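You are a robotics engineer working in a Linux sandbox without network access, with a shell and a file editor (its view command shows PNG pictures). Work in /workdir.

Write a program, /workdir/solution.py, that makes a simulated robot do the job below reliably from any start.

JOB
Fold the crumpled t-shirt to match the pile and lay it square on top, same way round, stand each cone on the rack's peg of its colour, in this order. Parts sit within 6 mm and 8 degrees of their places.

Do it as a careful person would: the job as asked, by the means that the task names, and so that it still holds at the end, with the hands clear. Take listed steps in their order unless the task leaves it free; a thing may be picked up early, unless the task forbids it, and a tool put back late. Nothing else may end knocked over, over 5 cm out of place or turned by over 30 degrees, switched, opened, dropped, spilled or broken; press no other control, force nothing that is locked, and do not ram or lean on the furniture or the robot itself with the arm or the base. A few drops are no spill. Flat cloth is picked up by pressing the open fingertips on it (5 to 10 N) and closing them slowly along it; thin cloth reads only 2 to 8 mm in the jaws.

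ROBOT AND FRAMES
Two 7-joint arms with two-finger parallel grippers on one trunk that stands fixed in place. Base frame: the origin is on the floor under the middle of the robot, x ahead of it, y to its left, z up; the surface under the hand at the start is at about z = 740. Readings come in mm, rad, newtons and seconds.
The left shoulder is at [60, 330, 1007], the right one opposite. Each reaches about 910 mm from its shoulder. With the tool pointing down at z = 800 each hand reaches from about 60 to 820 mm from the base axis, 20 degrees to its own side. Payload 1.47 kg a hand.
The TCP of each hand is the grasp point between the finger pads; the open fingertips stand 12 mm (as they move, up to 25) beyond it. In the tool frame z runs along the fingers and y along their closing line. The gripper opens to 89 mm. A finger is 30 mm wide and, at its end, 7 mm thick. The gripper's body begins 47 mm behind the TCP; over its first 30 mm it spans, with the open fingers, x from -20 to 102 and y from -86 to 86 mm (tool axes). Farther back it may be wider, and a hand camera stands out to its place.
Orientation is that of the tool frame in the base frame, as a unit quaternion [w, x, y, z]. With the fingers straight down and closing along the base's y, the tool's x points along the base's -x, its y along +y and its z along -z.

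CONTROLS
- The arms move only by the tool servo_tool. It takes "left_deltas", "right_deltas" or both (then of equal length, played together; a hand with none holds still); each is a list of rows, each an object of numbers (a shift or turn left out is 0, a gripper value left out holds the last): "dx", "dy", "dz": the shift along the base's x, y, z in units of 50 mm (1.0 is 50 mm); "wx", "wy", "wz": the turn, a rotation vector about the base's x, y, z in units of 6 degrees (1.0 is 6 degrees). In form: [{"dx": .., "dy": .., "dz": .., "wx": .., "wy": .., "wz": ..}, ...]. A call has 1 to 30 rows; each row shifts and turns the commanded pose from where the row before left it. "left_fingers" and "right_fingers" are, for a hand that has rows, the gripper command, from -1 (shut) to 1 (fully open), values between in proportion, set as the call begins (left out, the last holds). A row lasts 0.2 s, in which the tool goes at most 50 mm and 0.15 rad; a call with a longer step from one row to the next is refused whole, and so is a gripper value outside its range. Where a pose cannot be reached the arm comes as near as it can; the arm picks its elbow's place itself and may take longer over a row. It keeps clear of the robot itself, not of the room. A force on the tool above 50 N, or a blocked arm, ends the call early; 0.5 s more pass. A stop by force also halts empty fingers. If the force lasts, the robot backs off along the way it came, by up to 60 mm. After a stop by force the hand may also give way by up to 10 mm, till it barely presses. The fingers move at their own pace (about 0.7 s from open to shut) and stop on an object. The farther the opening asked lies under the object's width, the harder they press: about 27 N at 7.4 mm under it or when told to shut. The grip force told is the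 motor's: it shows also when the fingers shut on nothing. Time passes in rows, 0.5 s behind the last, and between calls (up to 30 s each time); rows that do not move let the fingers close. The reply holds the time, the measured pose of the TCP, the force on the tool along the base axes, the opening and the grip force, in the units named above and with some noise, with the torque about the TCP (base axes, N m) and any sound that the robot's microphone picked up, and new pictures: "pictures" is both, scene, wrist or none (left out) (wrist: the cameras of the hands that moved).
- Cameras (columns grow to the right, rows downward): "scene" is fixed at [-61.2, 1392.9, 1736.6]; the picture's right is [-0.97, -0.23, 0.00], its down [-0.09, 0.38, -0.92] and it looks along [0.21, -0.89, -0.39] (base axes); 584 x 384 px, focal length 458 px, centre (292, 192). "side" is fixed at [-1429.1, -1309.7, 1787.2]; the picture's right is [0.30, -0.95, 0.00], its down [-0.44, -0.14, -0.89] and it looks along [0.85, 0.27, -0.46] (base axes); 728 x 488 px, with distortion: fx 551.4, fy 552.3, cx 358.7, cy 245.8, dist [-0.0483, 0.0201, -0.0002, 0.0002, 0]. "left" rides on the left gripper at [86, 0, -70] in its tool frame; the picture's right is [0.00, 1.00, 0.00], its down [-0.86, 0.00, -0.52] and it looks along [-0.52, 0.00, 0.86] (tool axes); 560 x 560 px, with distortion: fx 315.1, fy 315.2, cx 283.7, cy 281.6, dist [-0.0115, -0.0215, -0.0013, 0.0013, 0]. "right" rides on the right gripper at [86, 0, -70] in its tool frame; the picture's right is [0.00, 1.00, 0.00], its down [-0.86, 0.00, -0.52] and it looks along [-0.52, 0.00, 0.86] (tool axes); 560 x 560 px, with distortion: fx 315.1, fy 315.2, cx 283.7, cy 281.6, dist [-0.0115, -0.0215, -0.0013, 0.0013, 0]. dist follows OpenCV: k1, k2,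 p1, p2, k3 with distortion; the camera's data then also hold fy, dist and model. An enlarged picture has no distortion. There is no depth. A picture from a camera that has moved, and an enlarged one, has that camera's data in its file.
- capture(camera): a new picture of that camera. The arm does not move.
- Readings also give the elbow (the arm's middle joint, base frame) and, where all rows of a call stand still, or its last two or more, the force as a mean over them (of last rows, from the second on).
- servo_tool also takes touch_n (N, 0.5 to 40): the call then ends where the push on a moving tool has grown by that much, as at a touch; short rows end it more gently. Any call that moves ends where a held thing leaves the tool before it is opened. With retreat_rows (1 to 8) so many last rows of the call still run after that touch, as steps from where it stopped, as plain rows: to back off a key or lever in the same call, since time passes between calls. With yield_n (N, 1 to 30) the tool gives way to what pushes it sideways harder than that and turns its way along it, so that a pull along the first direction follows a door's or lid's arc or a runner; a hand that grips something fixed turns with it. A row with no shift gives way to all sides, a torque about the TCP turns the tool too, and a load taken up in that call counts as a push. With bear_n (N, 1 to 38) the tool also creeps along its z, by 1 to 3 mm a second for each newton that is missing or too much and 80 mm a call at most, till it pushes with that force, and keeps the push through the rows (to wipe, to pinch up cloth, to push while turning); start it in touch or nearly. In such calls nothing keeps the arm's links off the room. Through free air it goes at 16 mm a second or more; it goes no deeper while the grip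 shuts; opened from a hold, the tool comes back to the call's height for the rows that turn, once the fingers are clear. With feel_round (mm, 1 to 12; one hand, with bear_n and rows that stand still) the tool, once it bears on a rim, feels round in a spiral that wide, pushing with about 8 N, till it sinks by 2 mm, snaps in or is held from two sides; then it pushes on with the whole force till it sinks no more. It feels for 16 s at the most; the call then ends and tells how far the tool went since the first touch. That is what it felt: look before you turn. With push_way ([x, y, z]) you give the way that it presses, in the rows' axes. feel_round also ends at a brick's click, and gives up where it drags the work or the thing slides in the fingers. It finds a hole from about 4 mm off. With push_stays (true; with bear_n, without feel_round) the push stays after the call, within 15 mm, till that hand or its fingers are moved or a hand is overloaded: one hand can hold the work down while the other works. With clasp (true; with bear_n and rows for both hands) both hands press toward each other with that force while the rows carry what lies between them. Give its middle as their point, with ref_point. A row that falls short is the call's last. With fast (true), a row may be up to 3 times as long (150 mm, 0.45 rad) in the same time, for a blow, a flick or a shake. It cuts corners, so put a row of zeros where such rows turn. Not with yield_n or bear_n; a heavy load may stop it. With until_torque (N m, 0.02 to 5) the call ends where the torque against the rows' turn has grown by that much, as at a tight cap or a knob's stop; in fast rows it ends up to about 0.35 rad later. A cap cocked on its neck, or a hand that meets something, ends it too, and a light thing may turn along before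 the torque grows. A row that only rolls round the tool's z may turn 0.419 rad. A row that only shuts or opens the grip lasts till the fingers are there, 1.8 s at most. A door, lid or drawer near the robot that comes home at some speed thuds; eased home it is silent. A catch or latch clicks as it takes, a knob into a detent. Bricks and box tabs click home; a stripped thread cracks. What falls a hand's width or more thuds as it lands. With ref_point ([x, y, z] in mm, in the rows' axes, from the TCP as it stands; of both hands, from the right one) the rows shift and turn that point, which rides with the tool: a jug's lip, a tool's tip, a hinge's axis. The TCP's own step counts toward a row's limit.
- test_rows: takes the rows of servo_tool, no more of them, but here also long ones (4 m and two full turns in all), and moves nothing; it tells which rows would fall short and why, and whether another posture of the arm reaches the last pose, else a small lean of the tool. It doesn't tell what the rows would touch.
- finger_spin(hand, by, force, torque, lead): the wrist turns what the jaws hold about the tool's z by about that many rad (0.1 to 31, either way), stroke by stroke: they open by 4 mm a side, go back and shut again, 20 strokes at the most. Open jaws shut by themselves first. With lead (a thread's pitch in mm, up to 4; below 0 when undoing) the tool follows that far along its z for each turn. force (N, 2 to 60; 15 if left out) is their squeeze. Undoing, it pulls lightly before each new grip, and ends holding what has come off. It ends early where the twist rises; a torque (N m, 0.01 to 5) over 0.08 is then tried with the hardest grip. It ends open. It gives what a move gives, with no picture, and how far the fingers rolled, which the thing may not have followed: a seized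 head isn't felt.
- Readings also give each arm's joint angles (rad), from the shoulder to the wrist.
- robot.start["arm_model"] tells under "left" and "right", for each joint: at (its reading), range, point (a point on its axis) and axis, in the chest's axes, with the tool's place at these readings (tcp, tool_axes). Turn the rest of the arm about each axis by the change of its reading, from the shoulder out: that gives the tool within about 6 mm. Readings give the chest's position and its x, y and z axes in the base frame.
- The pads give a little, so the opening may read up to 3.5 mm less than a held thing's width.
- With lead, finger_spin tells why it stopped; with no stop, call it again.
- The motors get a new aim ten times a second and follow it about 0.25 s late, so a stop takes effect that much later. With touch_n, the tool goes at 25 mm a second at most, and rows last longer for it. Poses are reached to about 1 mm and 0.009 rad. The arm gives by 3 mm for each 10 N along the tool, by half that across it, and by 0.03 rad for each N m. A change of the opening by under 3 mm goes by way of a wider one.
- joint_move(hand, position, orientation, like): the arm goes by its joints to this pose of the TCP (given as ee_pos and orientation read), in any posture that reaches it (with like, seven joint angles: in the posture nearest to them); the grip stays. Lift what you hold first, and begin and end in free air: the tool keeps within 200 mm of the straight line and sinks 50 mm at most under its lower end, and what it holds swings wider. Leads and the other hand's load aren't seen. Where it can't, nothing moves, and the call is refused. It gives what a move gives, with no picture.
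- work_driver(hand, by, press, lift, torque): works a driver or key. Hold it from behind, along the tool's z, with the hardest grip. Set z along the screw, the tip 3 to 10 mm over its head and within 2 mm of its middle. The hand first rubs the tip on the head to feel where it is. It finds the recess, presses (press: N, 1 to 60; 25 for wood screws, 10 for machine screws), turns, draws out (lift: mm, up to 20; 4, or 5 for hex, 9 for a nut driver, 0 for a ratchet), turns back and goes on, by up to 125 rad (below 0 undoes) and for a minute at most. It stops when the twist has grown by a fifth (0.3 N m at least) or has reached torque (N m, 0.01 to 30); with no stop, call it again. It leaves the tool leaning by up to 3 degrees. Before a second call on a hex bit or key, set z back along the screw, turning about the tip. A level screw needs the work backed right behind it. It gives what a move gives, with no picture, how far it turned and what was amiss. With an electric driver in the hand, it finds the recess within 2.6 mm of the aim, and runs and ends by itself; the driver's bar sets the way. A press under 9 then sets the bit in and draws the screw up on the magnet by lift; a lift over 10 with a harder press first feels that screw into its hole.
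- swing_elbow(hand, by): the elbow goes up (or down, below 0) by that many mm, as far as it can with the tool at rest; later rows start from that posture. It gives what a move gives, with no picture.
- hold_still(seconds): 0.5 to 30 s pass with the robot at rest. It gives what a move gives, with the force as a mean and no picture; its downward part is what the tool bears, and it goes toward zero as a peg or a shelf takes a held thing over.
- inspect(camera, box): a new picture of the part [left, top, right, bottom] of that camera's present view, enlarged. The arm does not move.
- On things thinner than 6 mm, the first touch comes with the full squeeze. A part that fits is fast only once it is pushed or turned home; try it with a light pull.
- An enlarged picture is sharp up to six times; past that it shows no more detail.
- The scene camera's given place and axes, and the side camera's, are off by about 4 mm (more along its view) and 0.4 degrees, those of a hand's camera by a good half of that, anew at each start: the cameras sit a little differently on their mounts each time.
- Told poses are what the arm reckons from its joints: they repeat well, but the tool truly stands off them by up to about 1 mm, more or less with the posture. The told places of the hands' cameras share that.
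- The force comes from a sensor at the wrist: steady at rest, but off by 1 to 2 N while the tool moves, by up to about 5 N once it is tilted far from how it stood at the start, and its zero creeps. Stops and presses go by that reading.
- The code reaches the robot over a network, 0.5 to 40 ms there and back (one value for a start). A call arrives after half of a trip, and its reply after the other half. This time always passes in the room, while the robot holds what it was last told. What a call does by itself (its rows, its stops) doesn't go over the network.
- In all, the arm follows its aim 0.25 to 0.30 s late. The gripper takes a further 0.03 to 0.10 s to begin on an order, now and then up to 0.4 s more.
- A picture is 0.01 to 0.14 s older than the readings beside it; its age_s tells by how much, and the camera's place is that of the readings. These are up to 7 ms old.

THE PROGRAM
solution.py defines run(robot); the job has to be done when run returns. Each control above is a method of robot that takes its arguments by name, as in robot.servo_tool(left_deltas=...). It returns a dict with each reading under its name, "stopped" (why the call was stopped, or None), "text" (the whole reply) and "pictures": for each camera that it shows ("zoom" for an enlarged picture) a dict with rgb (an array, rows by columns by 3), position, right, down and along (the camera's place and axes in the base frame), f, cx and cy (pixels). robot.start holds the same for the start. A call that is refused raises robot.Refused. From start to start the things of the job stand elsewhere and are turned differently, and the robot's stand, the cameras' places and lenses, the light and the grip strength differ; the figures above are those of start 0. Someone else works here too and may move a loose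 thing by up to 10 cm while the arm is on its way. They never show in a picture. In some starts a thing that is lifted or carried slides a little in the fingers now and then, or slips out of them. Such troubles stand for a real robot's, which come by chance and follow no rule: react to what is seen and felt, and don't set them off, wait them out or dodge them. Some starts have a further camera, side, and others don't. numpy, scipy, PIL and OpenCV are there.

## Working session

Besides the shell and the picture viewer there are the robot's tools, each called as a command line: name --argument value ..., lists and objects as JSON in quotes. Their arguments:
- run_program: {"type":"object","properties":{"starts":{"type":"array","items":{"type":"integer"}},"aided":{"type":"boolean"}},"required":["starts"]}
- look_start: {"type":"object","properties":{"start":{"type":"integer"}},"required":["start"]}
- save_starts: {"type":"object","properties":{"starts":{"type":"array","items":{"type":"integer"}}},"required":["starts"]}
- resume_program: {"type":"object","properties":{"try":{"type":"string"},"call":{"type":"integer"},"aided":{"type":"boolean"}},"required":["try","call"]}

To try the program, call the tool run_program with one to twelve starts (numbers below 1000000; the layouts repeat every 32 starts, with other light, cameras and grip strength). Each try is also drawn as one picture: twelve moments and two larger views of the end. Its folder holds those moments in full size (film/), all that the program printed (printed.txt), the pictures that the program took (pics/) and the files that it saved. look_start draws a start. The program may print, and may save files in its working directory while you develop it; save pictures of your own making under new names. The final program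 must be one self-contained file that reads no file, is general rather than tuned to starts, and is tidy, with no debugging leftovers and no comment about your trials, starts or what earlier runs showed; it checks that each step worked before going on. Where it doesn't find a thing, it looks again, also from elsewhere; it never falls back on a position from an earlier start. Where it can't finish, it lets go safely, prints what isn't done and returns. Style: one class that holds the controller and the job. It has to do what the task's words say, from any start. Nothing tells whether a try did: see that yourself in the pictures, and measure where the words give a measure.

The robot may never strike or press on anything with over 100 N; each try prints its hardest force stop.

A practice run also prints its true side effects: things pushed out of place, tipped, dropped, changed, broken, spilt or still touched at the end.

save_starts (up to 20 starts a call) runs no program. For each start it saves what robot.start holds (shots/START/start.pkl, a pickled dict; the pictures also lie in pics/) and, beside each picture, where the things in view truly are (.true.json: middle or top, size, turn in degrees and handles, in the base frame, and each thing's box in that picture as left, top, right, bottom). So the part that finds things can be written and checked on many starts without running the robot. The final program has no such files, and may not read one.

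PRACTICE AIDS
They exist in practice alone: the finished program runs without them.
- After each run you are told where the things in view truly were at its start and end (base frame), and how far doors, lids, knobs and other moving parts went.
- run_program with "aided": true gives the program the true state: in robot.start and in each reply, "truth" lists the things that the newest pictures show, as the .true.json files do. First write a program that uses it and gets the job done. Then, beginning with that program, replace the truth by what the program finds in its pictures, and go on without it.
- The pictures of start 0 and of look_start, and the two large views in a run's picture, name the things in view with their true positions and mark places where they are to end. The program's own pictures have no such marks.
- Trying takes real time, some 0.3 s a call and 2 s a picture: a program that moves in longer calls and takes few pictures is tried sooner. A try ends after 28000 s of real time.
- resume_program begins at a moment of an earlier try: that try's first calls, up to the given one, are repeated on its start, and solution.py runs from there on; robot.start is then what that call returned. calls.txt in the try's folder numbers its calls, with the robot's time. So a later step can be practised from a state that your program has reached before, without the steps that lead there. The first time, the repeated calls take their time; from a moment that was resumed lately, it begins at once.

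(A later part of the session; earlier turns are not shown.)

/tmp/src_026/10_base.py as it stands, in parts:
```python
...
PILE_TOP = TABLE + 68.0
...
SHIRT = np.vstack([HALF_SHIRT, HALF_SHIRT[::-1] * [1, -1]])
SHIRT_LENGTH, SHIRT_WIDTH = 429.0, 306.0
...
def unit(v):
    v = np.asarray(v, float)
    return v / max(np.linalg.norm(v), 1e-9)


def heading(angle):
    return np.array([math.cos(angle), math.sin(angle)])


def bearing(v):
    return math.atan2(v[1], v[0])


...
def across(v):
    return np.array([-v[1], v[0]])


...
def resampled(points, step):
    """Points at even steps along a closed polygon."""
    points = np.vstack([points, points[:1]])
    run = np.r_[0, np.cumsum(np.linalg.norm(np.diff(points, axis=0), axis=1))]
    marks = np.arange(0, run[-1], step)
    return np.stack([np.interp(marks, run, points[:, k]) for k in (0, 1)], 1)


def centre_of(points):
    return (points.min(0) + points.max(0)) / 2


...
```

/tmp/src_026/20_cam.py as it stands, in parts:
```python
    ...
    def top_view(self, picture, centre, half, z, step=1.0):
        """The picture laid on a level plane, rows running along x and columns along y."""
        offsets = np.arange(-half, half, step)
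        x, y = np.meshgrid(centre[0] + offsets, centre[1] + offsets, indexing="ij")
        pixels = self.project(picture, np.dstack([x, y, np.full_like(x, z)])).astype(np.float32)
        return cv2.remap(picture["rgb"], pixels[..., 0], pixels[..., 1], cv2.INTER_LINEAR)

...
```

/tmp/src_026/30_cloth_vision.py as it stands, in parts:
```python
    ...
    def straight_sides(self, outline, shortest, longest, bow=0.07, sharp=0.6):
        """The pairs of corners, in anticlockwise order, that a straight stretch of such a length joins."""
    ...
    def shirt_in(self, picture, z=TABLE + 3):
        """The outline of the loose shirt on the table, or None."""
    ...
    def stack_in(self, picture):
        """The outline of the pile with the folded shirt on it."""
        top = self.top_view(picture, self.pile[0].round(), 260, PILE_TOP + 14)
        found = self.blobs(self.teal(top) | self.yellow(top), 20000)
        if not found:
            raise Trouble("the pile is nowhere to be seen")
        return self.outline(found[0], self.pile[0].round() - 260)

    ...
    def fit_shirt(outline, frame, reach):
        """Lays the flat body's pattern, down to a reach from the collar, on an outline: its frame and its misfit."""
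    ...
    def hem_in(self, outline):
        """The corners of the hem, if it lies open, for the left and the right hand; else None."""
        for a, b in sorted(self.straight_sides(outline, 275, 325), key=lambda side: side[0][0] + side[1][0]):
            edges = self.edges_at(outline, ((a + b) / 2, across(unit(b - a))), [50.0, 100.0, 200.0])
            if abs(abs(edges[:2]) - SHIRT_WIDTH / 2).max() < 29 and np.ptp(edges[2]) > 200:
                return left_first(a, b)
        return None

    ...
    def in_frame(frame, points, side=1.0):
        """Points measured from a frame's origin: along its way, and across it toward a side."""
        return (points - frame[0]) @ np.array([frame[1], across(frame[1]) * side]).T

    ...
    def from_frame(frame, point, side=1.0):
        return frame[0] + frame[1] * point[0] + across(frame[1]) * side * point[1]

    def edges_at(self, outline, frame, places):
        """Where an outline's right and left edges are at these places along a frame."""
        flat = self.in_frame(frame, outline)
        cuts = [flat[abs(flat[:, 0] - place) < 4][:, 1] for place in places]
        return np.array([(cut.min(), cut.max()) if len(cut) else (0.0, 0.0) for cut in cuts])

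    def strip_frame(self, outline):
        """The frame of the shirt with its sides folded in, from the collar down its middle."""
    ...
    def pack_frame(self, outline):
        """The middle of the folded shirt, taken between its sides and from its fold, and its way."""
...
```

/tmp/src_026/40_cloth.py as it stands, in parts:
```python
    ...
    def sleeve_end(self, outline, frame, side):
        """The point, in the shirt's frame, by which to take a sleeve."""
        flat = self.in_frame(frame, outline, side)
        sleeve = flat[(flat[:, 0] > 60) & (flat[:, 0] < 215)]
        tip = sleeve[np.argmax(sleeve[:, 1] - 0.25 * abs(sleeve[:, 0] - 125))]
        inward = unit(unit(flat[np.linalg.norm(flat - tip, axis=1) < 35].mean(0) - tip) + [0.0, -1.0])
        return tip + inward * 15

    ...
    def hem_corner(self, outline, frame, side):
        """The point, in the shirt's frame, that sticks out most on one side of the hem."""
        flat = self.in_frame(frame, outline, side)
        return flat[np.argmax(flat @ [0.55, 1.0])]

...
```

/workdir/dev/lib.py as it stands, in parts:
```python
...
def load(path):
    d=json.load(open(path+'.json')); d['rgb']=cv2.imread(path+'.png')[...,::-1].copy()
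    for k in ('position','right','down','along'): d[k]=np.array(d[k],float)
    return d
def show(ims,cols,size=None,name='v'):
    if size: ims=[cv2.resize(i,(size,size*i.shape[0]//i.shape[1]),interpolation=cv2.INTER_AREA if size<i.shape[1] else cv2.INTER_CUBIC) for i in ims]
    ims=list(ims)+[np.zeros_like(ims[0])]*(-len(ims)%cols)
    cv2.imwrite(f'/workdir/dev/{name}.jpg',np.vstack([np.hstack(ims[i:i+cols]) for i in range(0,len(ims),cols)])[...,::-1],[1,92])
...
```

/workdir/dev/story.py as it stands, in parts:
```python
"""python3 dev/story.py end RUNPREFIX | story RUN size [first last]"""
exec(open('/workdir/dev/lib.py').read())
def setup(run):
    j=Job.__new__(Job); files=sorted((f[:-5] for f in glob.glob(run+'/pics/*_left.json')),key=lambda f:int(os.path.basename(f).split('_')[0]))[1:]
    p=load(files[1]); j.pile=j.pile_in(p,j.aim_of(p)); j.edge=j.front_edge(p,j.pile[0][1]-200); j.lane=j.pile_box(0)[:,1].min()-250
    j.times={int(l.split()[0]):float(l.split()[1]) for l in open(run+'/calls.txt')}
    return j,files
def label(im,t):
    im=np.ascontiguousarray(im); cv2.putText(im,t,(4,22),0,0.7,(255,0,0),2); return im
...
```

View /workdir/dev/v.jpg

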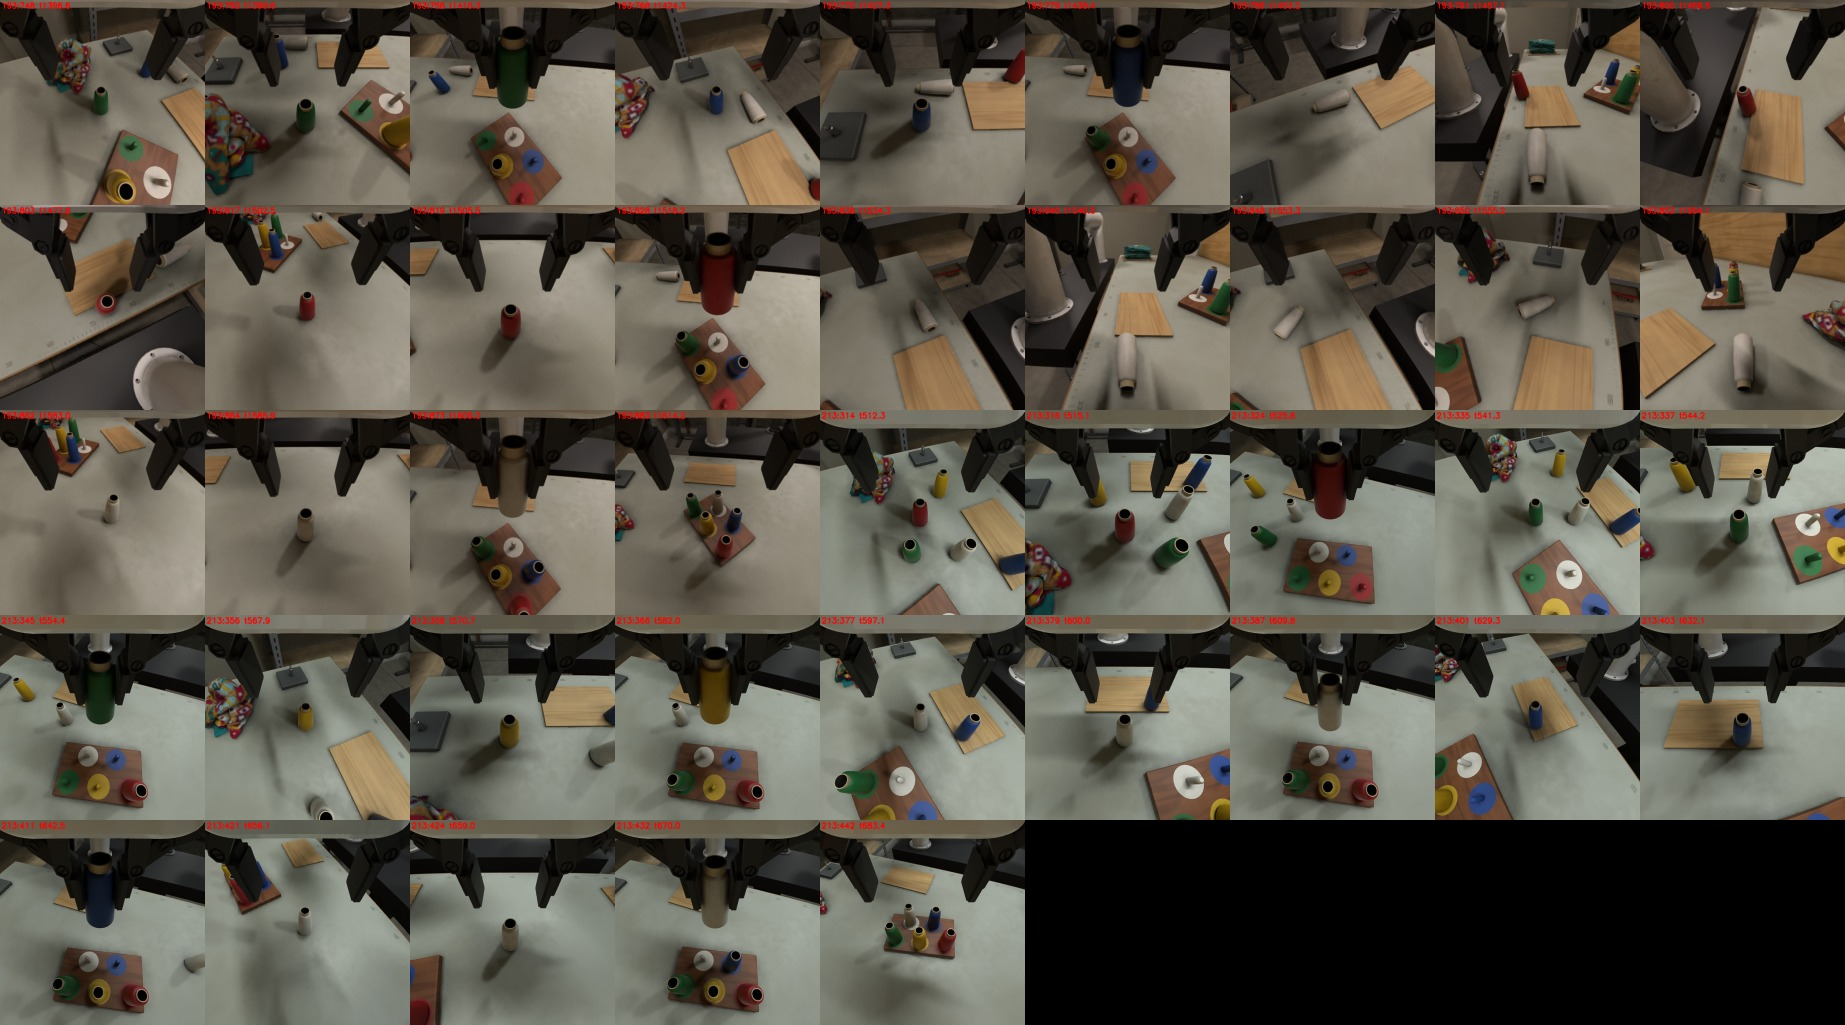

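```bash
cd /workdir && cat > /tmp/t12.py <<'EOF'
__name__='x'
exec(open('dev/story.py').read())
np.set_printoptions(precision=0,suppress=True,linewidth=200)
def pic(s,n): return load(glob.glob('runs/026_start%d/pics/%03d_*t.json'%(s,n))[0][:-5])
JS={}
def job(s):
    if s not in JS: JS[s]=setup('runs/026_start%d'%s)[0]
    return JS[s]
print('flat')
for s,n,res in ((195,115,'bad'),(193,206,'rej'),(193,599,'rej'),(193,638,'200'),(213,147,'rej'),(213,245,'196'),(208,136,'skew'),(208,280,'relay'),(208,303,'199'),(199,125,'relay'),(199,145,'relay'),(199,163,'184'),(223,136,'rej'),(223,185,'197'),(212,187,'relay'),(212,205,'192'),(218,82,'201'),(220,132,'182'),(215,106,'196'),(217,137,'188'),(198,100,'187')):
    j=job(s); o=j.shirt_in(pic(s,n)); f,mis=j.fit_shirt(o,(np.array([o[:,0].max()-SHIRT_LENGTH,centre_of(o)[1]]),heading(0.)),SHIRT_LENGTH)
    fl=j.in_frame(f,o); L=[np.ptp(fl[abs(fl[:,1]-v)<5][:,0]) for v in (-54,54)]
    print(s,n,res,'mis %.1f'%mis,'len',np.array(L),'sleeves',np.array([j.sleeve_end(o,f,x)[1] for x in (1,-1)]))
print('strip')
for s,n,res in ((193,229,'rej'),(193,619,'rej'),(193,659,''),(193,685,''),(213,170,'rej'),(213,267,''),(223,159,'rej'),(223,206,''),(195,136,''),(195,164,''),(195,177,''),(195,196,''),(208,158,''),(208,194,''),(199,184,''),(212,226,''),(218,106,''),(220,160,''),(215,129,''),(217,160,''),(198,123,'')):
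    j=job(s); o=j.shirt_in(pic(s,n)); f=j.strip_frame(o); collar,mis=j.fit_shirt(o,f,15.0); chest=j.edges_at(o,f,[50.,100,150,200])*[-1,1]
    print(s,n,res,'mis %.0f'%mis,'collar %.0f'%j.in_frame(f,collar[0])[1],'dir %.2f %.2f'%(bearing(f[1]),bearing(collar[1])),chest.T.ravel(),'mean %.1f'%chest.mean(),np.array([j.hem_corner(o,f,x) for x in (1,-1)]).ravel())
print('hems')
for s,n in ((193,562),(193,418),(193,388),(193,330),(193,375),(193,139),(193,154),(193,172),(195,375),(195,305),(195,388),(195,709),(195,722),(195,876),(195,890),(208,264),(208,251),(208,100),(213,99),(223,99),(220,78),(220,94)):
    j=job(s); o=j.shirt_in(pic(s,n)); h=j.hem_in(o)
    print(s,n,h and np.array(h).ravel(),[ (round(np.linalg.norm(a-b)),j.edges_at(o,((a+b)/2,across(unit(b-a))),[50.,100.,200.]).ravel().round().astype(int).tolist()) for a,b in j.straight_sides(o,255,325)])
j=job(195); ims=[]
for n,z,c in ((214,754,None),(228,PILE_TOP+14,j.pile[0])):
    p=pic(195,n)
    if c is None: o=j.shirt_in(p,754); f=j.pack_frame(o); c=f[0]; print(np.ptp(j.in_frame(f,o),axis=0))
    else: fl=j.in_frame(j.pile,j.stack_in(p)); print(fl.min(0),fl.max(0))
    ims.append(j.top_view(p,c.round(),160,z,0.8)[::-1,::-1])
for s,n in ((208,213),(199,258),(193,712)):
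    j=job(s); p=pic(s,n); o=j.shirt_in(p,754); f=j.pack_frame(o); print(s,np.ptp(j.in_frame(f,o),axis=0)); ims.append(j.top_view(p,f[0].round(),160,754,0.8)[::-1,::-1])
j=job(195); ims.append(j.top_view(pic(195,196),np.array([545,-10]),240,743,1.2)[::-1,::-1])
show(ims,3)
EOF
python3 /tmp/t12.py
```

```text
flat
195 115 bad mis 11.3 len [438. 439.] sleeves [175. 181.]
193 206 rej mis 10.8 len [437. 434.] sleeves [186. 184.]
193 599 rej mis 14.8 len [418. 425.] sleeves [187. 180.]
193 638 200 mis 14.7 len [415. 423.] sleeves [194. 163.]
213 147 rej mis 10.3 len [429. 424.] sleeves [185. 221.]
213 245 196 mis 12.2 len [419. 433.] sleeves [180. 199.]
208 136 skew mis 8.0 len [431. 430.] sleeves [190. 186.]
208 280 relay mis 15.4 len [417. 419.] sleeves [151. 167.]
208 303 199 mis 13.0 len [415. 425.] sleeves [167. 180.]
199 125 relay mis 17.1 len [435. 443.] sleeves [136. 192.]
199 145 relay mis 16.1 len [440. 435.] sleeves [193. 210.]
199 163 184 mis 17.9 len [439. 434.] sleeves [188. 211.]
223 136 rej mis 8.6 len [437. 435.] sleeves [174. 161.]
223 185 197 mis 12.3 len [438. 436.] sleeves [171. 182.]
212 187 relay mis 28.9 len [430. 425.] sleeves [140. 185.]
212 205 192 mis 5.6 len [430. 427.] sleeves [181. 189.]
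218 82 201 mis 8.8 len [440. 437.] sleeves [171. 180.]
220 132 182 mis 5.7 len [436. 436.] sleeves [190. 167.]
215 106 196 mis 10.5 len [441. 438.] sleeves [184. 208.]
217 137 188 mis 8.5 len [431. 429.] sleeves [187. 186.]
198 100 187 mis 6.2 len [427. 430.] sleeves [175. 188.]
strip
193 229 rej mis 5 collar -19 dir -0.08 0.01 [92. 89. 81. 72. 80. 81. 80. 83.] mean 82.2 [428.  97. 387. 115.]
193 619 rej mis 5 collar -18 dir -0.04 0.16 [85. 81. 75. 71. 80. 80. 77. 76.] mean 78.1 [368. 146. 392. 133.]
193 659  mis 10 collar 4 dir -0.08 0.01 [85. 80. 75. 72. 76. 80. 81. 80.] mean 78.6 [369. 153. 394. 136.]
193 685  mis 9 collar 4 dir -0.07 0.01 [81. 80. 78. 79. 77. 80. 80. 79.] mean 79.3 [432.  87. 431.  69.]
213 170 rej mis 10 collar -20 dir -0.02 0.06 [83. 85. 82. 73. 81. 84. 82. 83.] mean 81.6 [420.  97. 417. 113.]
213 267  mis 4 collar 3 dir -0.03 0.09 [86. 86. 82. 69. 81. 81. 82. 83.] mean 81.4 [432.  86. 415. 102.]
223 159 rej mis 4 collar -17 dir -0.13 -0.01 [90. 81. 74. 69. 79. 81. 79. 81.] mean 79.4 [382. 142. 392. 135.]
223 206  mis 4 collar -7 dir -0.07 -0.03 [82. 80. 77. 73. 80. 80. 77. 78.] mean 78.5 [382. 140. 395. 128.]
195 136  mis 3 collar 4 dir -0.02 0.00 [79. 81. 77. 74. 83. 81. 76. 75.] mean 78.2 [366. 150. 383. 144.]
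195 164  mis 4 collar 1 dir -0.08 -0.04 [80. 84. 79. 74. 78. 80. 79. 80.] mean 79.3 [407.  92. 416.  80.]
195 177  mis 4 collar 2 dir -0.07 -0.04 [80. 83. 79. 76. 79. 80. 79. 80.] mean 79.5 [408.  95. 414.  85.]
195 196  mis 4 collar 2 dir -0.06 -0.04 [79. 83. 81. 76. 78. 80. 80. 81.] mean 79.6 [421.  76. 413.  89.]
208 158  mis 3 collar 3 dir -0.01 0.01 [79. 80. 76. 72. 82. 80. 77. 76.] mean 77.8 [371. 129. 393. 119.]
208 194  mis 3 collar 1 dir -0.03 0.01 [78. 81. 78. 79. 80. 80. 80. 79.] mean 79.4 [428.  72. 423.  65.]
199 184  mis 5 collar -15 dir -0.07 0.00 [83. 82. 79. 79. 84. 83. 81. 78.] mean 81.1 [374. 137. 381. 140.]
212 226  mis 4 collar 5 dir -0.01 -0.05 [81. 79. 78. 77. 87. 85. 78. 73.] mean 79.6 [373. 138. 389. 126.]
218 106  mis 5 collar 5 dir 0.02 0.02 [79. 80. 79. 78. 87. 84. 78. 73.] mean 79.7 [372. 140. 397. 127.]
220 160  mis 6 collar 0 dir -0.01 0.05 [86. 79. 72. 72. 77. 79. 78. 79.] mean 77.7 [369. 143. 385. 133.]
215 129  mis 5 collar -5 dir -0.01 0.02 [82. 86. 82. 77. 90. 87. 79. 77.] mean 82.3 [376. 130. 417. 108.]
217 160  mis 8 collar -8 dir -0.08 -0.00 [77. 80. 77. 73. 82. 79. 76. 78.] mean 77.9 [365. 135. 395. 122.]
198 123  mis 5 collar 1 dir 0.01 0.04 [76. 77. 72. 71. 76. 77. 74. 73.] mean 74.6 [373. 143. 376. 133.]
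hems
193 562 [385.  48. 652. -92.] [(301, [-153, 150, -128, 150, -73, 158])]
193 418 None []
193 388 None [(317, [-157, 160, -111, 110, -85, 120])]
193 330 [337. 306. 286.   5.] [(305, [-155, 156, -154, 152, -140, 150])]
193 375 None [(312, [-151, 176, -100, 189, -10, 197])]
193 139 None [(283, [-86, 301, -45, 227, -37, 202])]
193 154 None []
193 172 None [(269, [-297, 123, -240, 47, -226, 40])]
195 375 None []
195 305 [444. 213. 734. 177.] [(292, [-148, 155, -146, 163, -141, 169])]
195 388 [ 726. -204.  448. -165.] [(281, [-158, 143, -145, 141, -127, 143]), (300, [-147, 149, -140, 145, -124, 140])]
195 709 None [(288, [-128, 151, -106, 155, -53, 156])]
195 722 None []
195 876 None []
195 890 None []
208 264 [723. 228. 458. 141.] [(258, [-153, 237, -143, 185, -118, 122]), (279, [-147, 158, -140, 139, -110, 116])]
208 251 None [(286, [-147, 321, -106, 319, -35, 101])]
208 100 None []
213 99 None [(266, [-291, 141, -243, 70, -235, 68]), (274, [-153, 144, -166, 143, -230, 142])]
223 99 None []
220 78 None []
220 94 None [(277, [-96, 278, -46, 235, -41, 230]), (260, [-137, 134, -141, 132, -195, 128])]
[216. 185.]
[-113. -113.] [102.  93.]
208 [225. 227.]
199 [215. 168.]
193 [238. 193.]
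```

View /workdir/dev/v.jpg

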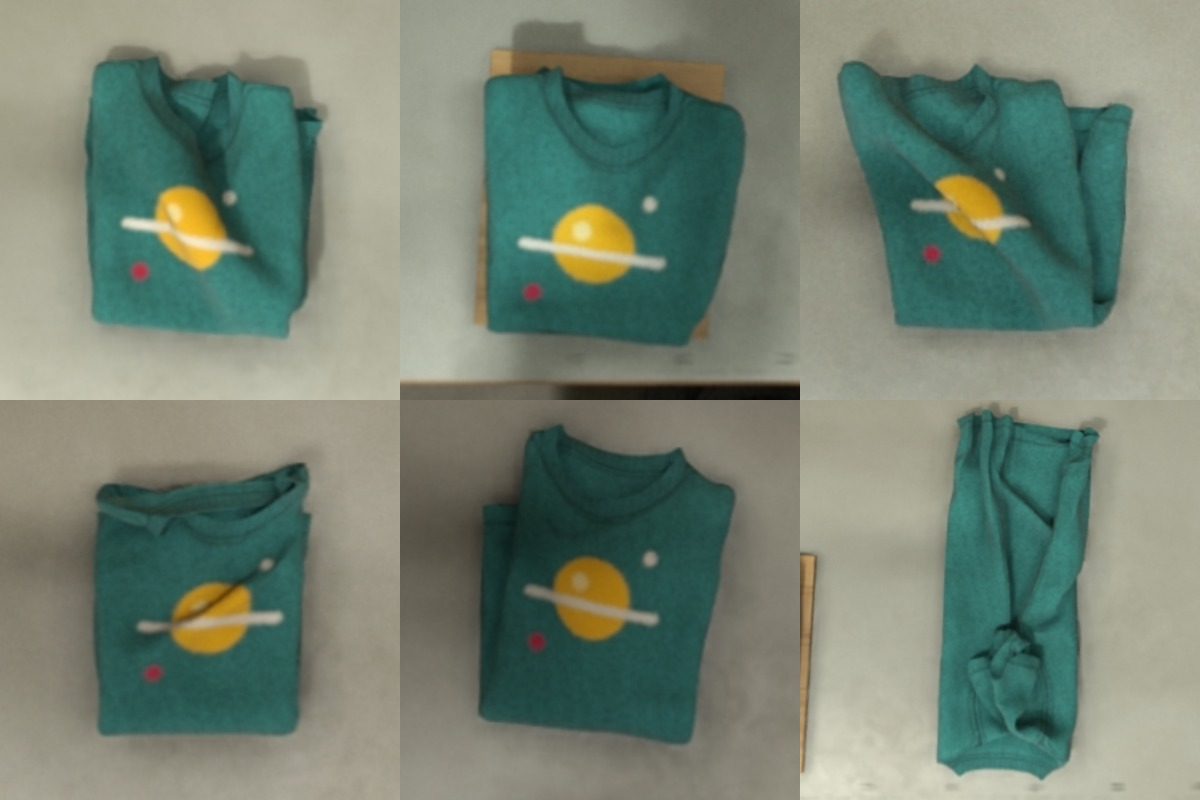

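```bash
cd /workdir && cat > /tmp/t13.py <<'EOF'
src=open('/tmp/t12.py').read(); exec(src[:src.index("print('flat')")])
ims=[]
for s,n in ((193,229),(193,619),(213,170),(223,159),(199,184),(223,206),(217,160),(195,136)):
    j=job(s); p=pic(s,n); o=j.shirt_in(p); f=j.strip_frame(o); collar,mis=j.fit_shirt(o,f,15.0)
    c=(f[0]+[60,0]).round(); top=j.top_view(p,c,130,743,0.6).copy()
    pat=resampled(SHIRT,4.0); pat=pat[pat[:,0]<=15]
    for q in pat: cv2.circle(top,tuple(((j.from_frame(collar,q)-c+130)/0.6)[::-1].astype(int).tolist()),2,(255,0,0),-1)
    for u in range(0,180,10): cv2.circle(top,tuple(((j.from_frame(f,(u,0))-c+130)/0.6)[::-1].astype(int).tolist()),2,(255,255,0),-1)
    ims.append(label(top[::-1,::-1],'%d:%d %.0f'%(s,n,j.in_frame(f,collar[0])[1])))
show(ims,4)
EOF
python3 /tmp/t13.py
```

```text
(no output)
```

View /workdir/dev/v.jpg

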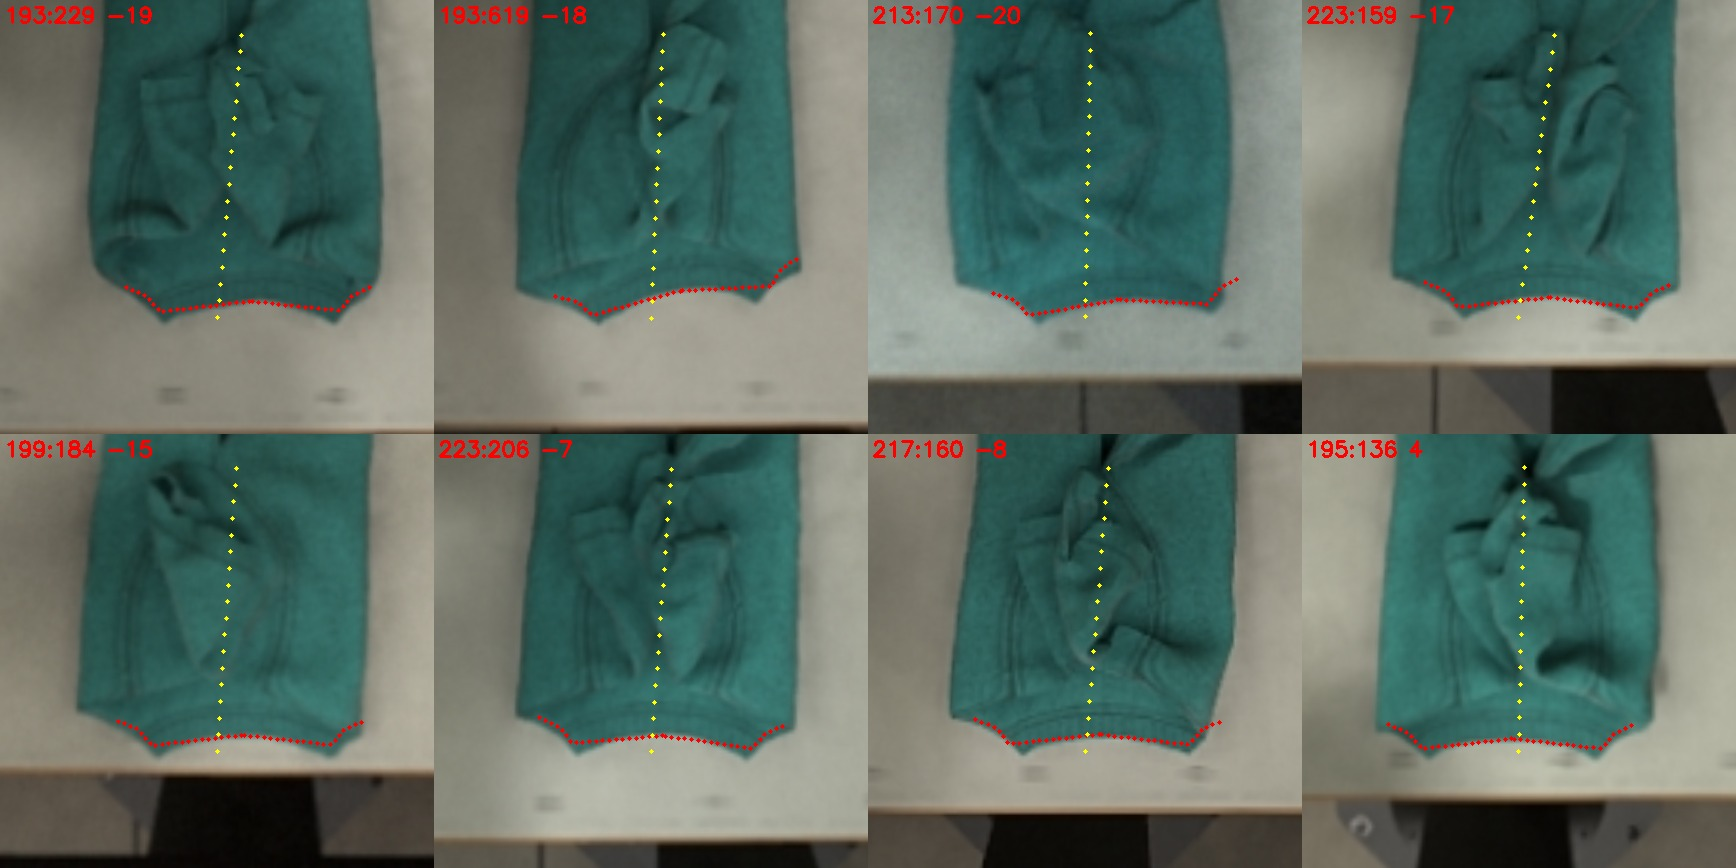

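```bash
cd /workdir && for s in 195 208; do python3 - $s <<'EOF'
import glob,os,sys
run='runs/026_start'+sys.argv[1]
fs=sorted((f[:-5] for f in glob.glob(run+'/pics/*t.json')),key=lambda f:int(os.path.basename(f).split('_')[0]))[2:]
L=[l.split() for l in open(run+'/calls.txt')]
caps=[l for l in L if 'capture' in l]
m={int(os.path.basename(f).split('_')[0]):int(c[0]) for f,c in zip(fs,caps)}
a=m[196 if sys.argv[1]=='195' else 194]
print(run,' '.join('%s:%s%s'%(l[0],l[1],l[3][0]) for l in L[a-1:a+19]))
EOF
done; cat exp/dbg.py
```

```text
runs/026_start195 162:277.4c 163:278.8s 164:282.8s 165:286.5s 166:287.5s 167:290.3s 168:292.8s 169:293.7s 170:299.3s 171:300.4s 172:304.3s 173:305.5s 174:307.6s 175:310.6s 176:310.6c 177:312.9s 178:312.9c 179:315.4s 180:317.2s 181:318.1s
runs/026_start208 161:298.7c 162:301.9s 163:304.9s 164:309.6s 165:313.4s 166:314.4s 167:316.5s 168:318.2s 169:319.1s 170:324.7s 171:325.8s 172:330.4s 173:331.5s 174:333.6s 175:336.1s 176:336.2c 177:339.3s 178:339.3c 179:342.5s 180:342.5c

import time as _time
_T0 = _time.time()
_LOG = open('log.txt', 'w')
def log(*a):
    print(*a, file=_LOG, flush=True)
_call = Job.call
def _dbg_call(self, control, **a):
    t = _time.time()
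    r = _call(self, control, **a)
    self.ncall = getattr(self, 'ncall', 0) + 1
    if control != 'test_rows':
        n = max([len(v) for k, v in a.items() if k.endswith('deltas')] + [0])
        s = '#%d %s%d t%.0f' % (self.ncall, control[:2], n, self.state['time'])
        for h in HANDS:
            if h + '_deltas' in a or a.get('hand') == h:
                p = self.pose(h)
                s += ' | %s %.0f,%.0f,%.0f y%.0f l%.0f,%.0f w%.1f F%.0f,%.0f,%.0f J%.1f,%.1f,%.1f' % (h[0].upper(), *p[:3], *np.degrees(p[3:]), self.opening(h), *self.state[h + '_ft_force'], *self.state[h + '_joint angles'][:3])
        extra = [l for l in r['text'].split('\n') if not l.startswith(('time', 'left_', 'right_', 'chest', 'left joints', 'right joints')) and 'it has an f' not in l]
        log(s, 'STOP ' + str(r['stopped'])[:90] if r['stopped'] else '', [e.replace(' hand out of reach, approached as far as the arm can', ' SHORT')[:100] for e in extra if not e.startswith(('stop', 'taken'))] or '')
    return r
Job.call = _dbg_call
def truth(j, name='teal t-shirt'):
    for t in j.state.get('truth', []):
        if t['name'] == name:
            return t
```

```bash
cd /workdir; ls; wc -l src/*.py; diff -r src /tmp/src_026 && echo same; cat src/70_job.py
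```

```text
__pycache__
build.sh
dev
exp
log.txt
pics
runs
shots
solution.py
src
start0
  293 src/10_base.py
   49 src/20_cam.py
  195 src/30_cloth_vision.py
  293 src/40_cloth.py
  178 src/50_cone_vision.py
  304 src/60_cones.py
  171 src/70_job.py
    4 src/90_run.py
 1487 total
same

    # ---- the job ----

    def find_pile(self):
        """Finds the pile and the table's edge, and gives the first picture that showed the pile."""
        for spot in ([584.0, 350.0], [584.0, 120.0], [584.0, 580.0]):
            picture = self.look_at(np.array(spot), "left")
            near = self.aim_of(picture)
            blobs = self.blobs(self.teal(self.top_view(picture, near, 420, PILE_TOP)), 8000)
            for middle in sorted((np.argwhere(blob).mean(0) + near - 420 for blob in blobs), key=FIRST):
                closer = self.look_at(middle, "left")
                self.pile = self.pile_in(closer, middle.round())
                if self.pile is not None:
                    self.edge = self.front_edge(closer, self.pile[0][1] - 200)
                    return picture
        raise Trouble("the pile is nowhere to be seen")

    def plan_lanes(self):
        """Lays out, between the pile and the rack, the lines along which the shirt is drawn and spread."""
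        board = [self.from_frame((self.rack[:2], heading(self.rack[2] / 100)), RACK_SIZE / 2 * corner)
                 for corner in itertools.product((-1, 1), repeat=2)]
        rack_end = max(corner[1] for corner in board)
        self.lane = self.pile_box(0)[:, 1].min() - 250
        self.wide_lane = float(np.clip(rack_end + 270, self.lane + 30, self.lane + 85))
        self.far_lane = max(self.lane, rack_end + 200)
        self.diagonal = np.array([[self.edge + 400, self.far_lane + 150], [self.edge + 85, self.lane - 150]])

    def check_pile(self):
        """Looks at the pile again, in case it has been moved."""
        self.pile = self.pile_in(self.look_at(self.pile[0], "left"), self.pile[0].round()) or self.pile
        self.plan_lanes()

    def survey(self):
        picture = self.find_pile()
        heap = self.shirt_in(picture)
        self.shirt = self.pile[0] + [300.0, 0.0] if heap is None else heap.mean(0)
        self.find_rack()
        for _ in range(2):
            if self.calibrate():
                break
            self.find_rack()
        self.plan_lanes()

    # Each of the shirt's steps looks at what the step before it has left, acts and names the step to follow.

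    def unravel(self):
        self.check_pile()
        outline = self.find_shirt(self.shirt)
        self.tries.clear()
        with contextlib.suppress(Trouble):
            if self.shirt[1] > self.lane + 150:
                self.drag_out(outline, -0.7, self.pile[0] + [250, -270], np.array([self.edge + 120, self.lane - 110]), 200.0)
            else:
                self.drag_out(outline, 1.3, *self.diagonal, HANG)
        return self.spread

    def spread(self):
        outline = self.find_shirt()
        hem, ends = self.hem_in(outline), self.ends_of(outline)
        if hem:
            self.lay_by_hem(outline, *hem)
            return self.fold_sleeves
        if not ends:
            return self.unravel
        self.lay_by_ends(outline, *ends)
        return self.spread

    def fold_sleeves(self):
        outline = self.find_shirt()
        frame, misfit = self.fit_shirt(outline, (np.array([outline[:, 0].max() - SHIRT_LENGTH, self.shirt[1]]), heading(0.0)), SHIRT_LENGTH)
        if misfit < 40 and self.print_on(outline, TABLE + 3) is not None:
            return self.unravel
        sleeves = min(self.sleeve_end(outline, frame, side)[1] for side in SIDE.values()) if misfit < 40 else 0.0
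        if misfit > 40 or self.tries["fold_sleeves"] < 3 and (misfit > 15.5 or sleeves < 158):
            return self.spread
        with contextlib.suppress(Trouble):
            for hand in HANDS:
                self.fold_sleeve(hand, outline, frame)
        return self.fold_up

    def fold_up(self):
        outline = self.find_shirt()
        frame = self.strip_frame(outline)
        collar, misfit = self.fit_shirt(outline, frame, 15.0)
        chest = self.edges_at(outline, frame, [50.0, 100.0, 150.0, 200.0]) * [-1, 1]
        corners = {hand: self.hem_corner(outline, frame, SIDE[hand]) for hand in HANDS}
        leeway = 0.0 if self.tries["fold_sleeves"] < 3 else 8.0
        if misfit > 10 or abs(self.in_frame(frame, collar[0])[1]) > 17 or abs(chest - 84).max() > 16 + leeway or chest.mean() > 88.5 + leeway:
            left, right = (self.from_frame(frame, corners[hand], SIDE[hand]) for hand in HANDS)
            if left[1] - right[1] < 200:
                return self.unravel
            self.tries["fold_up"] = 0
            self.lay_by_hem(outline, left, right)
            return self.fold_sleeves
        wide = [hand for hand in HANDS if corners[hand][1] > max(chest.mean() + 8, 90.0)]
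        if wide and self.tries["fold_up"] < 4:
            for hand in wide:
                self.fold_hem_corner(hand, frame, corners[hand])
            return self.fold_up
        self.pat_sleeves(frame)
        self.fold_across(outline, frame)
        return self.stack

    def stack(self):
        self.check_pile()
        try:
            outline = self.find_shirt(self.shirt, TABLE + 14)
        except Trouble:
            return self.unstack
        frame, floor = self.pack_frame(outline), TABLE
        shape, motif = self.in_frame(frame, outline), self.print_on(outline, TABLE + 34)
        last = self.state["time"] > PATIENCE - ONE_FOLDING
        if motif is None or (abs(np.ptp(shape, axis=0) - PACK_SIZE) > [45, 30]).any() or np.ptp(shape[:, 1]) > PACK_SIZE[1] + 16 and not last:
            return self.unravel
        motif = self.in_frame(frame, motif)
        for _ in range(3):
            self.lay_on_pile(shape, frame, floor)
            outline = self.stack_in(self.look_at(self.pile[0], "left"))
            if self.shirt_in(self.picture) is not None:
                return self.unravel
            seen = self.print_on(outline, PILE_TOP + 34)
            if seen is None:
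                return self.unstack
            offset = self.in_frame(self.pile, seen) - motif + [4.0, 0.0]
            if abs(offset).max() < 16:
                break
            frame, floor = (self.from_frame(self.pile, offset), self.pile[1]), PILE_TOP
        flat = self.in_frame(self.pile, outline)
        self.shirt_done = abs(offset).max() < 22 and (abs(flat) < PILE_SIZE / 2 + 18).all() and np.ptp(flat[:, 1]) < PILE_SIZE[1] + 22
        return None if self.shirt_done or last else self.unstack

    def unstack(self):
        self.take_off_pile(self.stack_in(self.look_at(self.pile[0], "left")))
        self.check_pile()
        self.tries.clear()
        return self.spread

    def fold_shirt(self):
        step, setbacks = self.unravel, 0
        while step and setbacks < 10 and self.state["time"] < PATIENCE:
            self.tries[step.__name__] += 1
            if self.tries[step.__name__] > 7:
                step = self.unravel
            try:
                step, setbacks = step(), 0
            except Trouble as trouble:
                print("Trying again:", trouble)
                setbacks += 1

    def finish(self):
        """Lets go of whatever is still held and takes the hands clear."""
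        for hand in HANDS:
            if self.state[hand + "_gripper_force"] > 5 and self.holds_cloth(hand):
                self.move({hand: shifted(self.pose(hand), dz=TABLE + 15 - self.tip(hand)[2])}, touch_n=4)
                self.grip({hand: self.opening(hand) + 16}, rows=3)
        self.travel(PARKED)

    def do(self):
        self.shirt_done, cones_left = False, set(PEGS)
        try:
            self.survey()
            self.clear_lane()
            self.fold_shirt()
            cones_left = self.rack_cones()
        except (Trouble, self.robot.Refused) as trouble:
            print("Stopped:", trouble)
        self.finish()
        if not self.shirt_done:
            print("Not done: the t-shirt does not lie neatly folded on the pile.")
        if cones_left:
            print("Not done: these cones are not on their pegs:", ", ".join(sorted(cones_left)))
```

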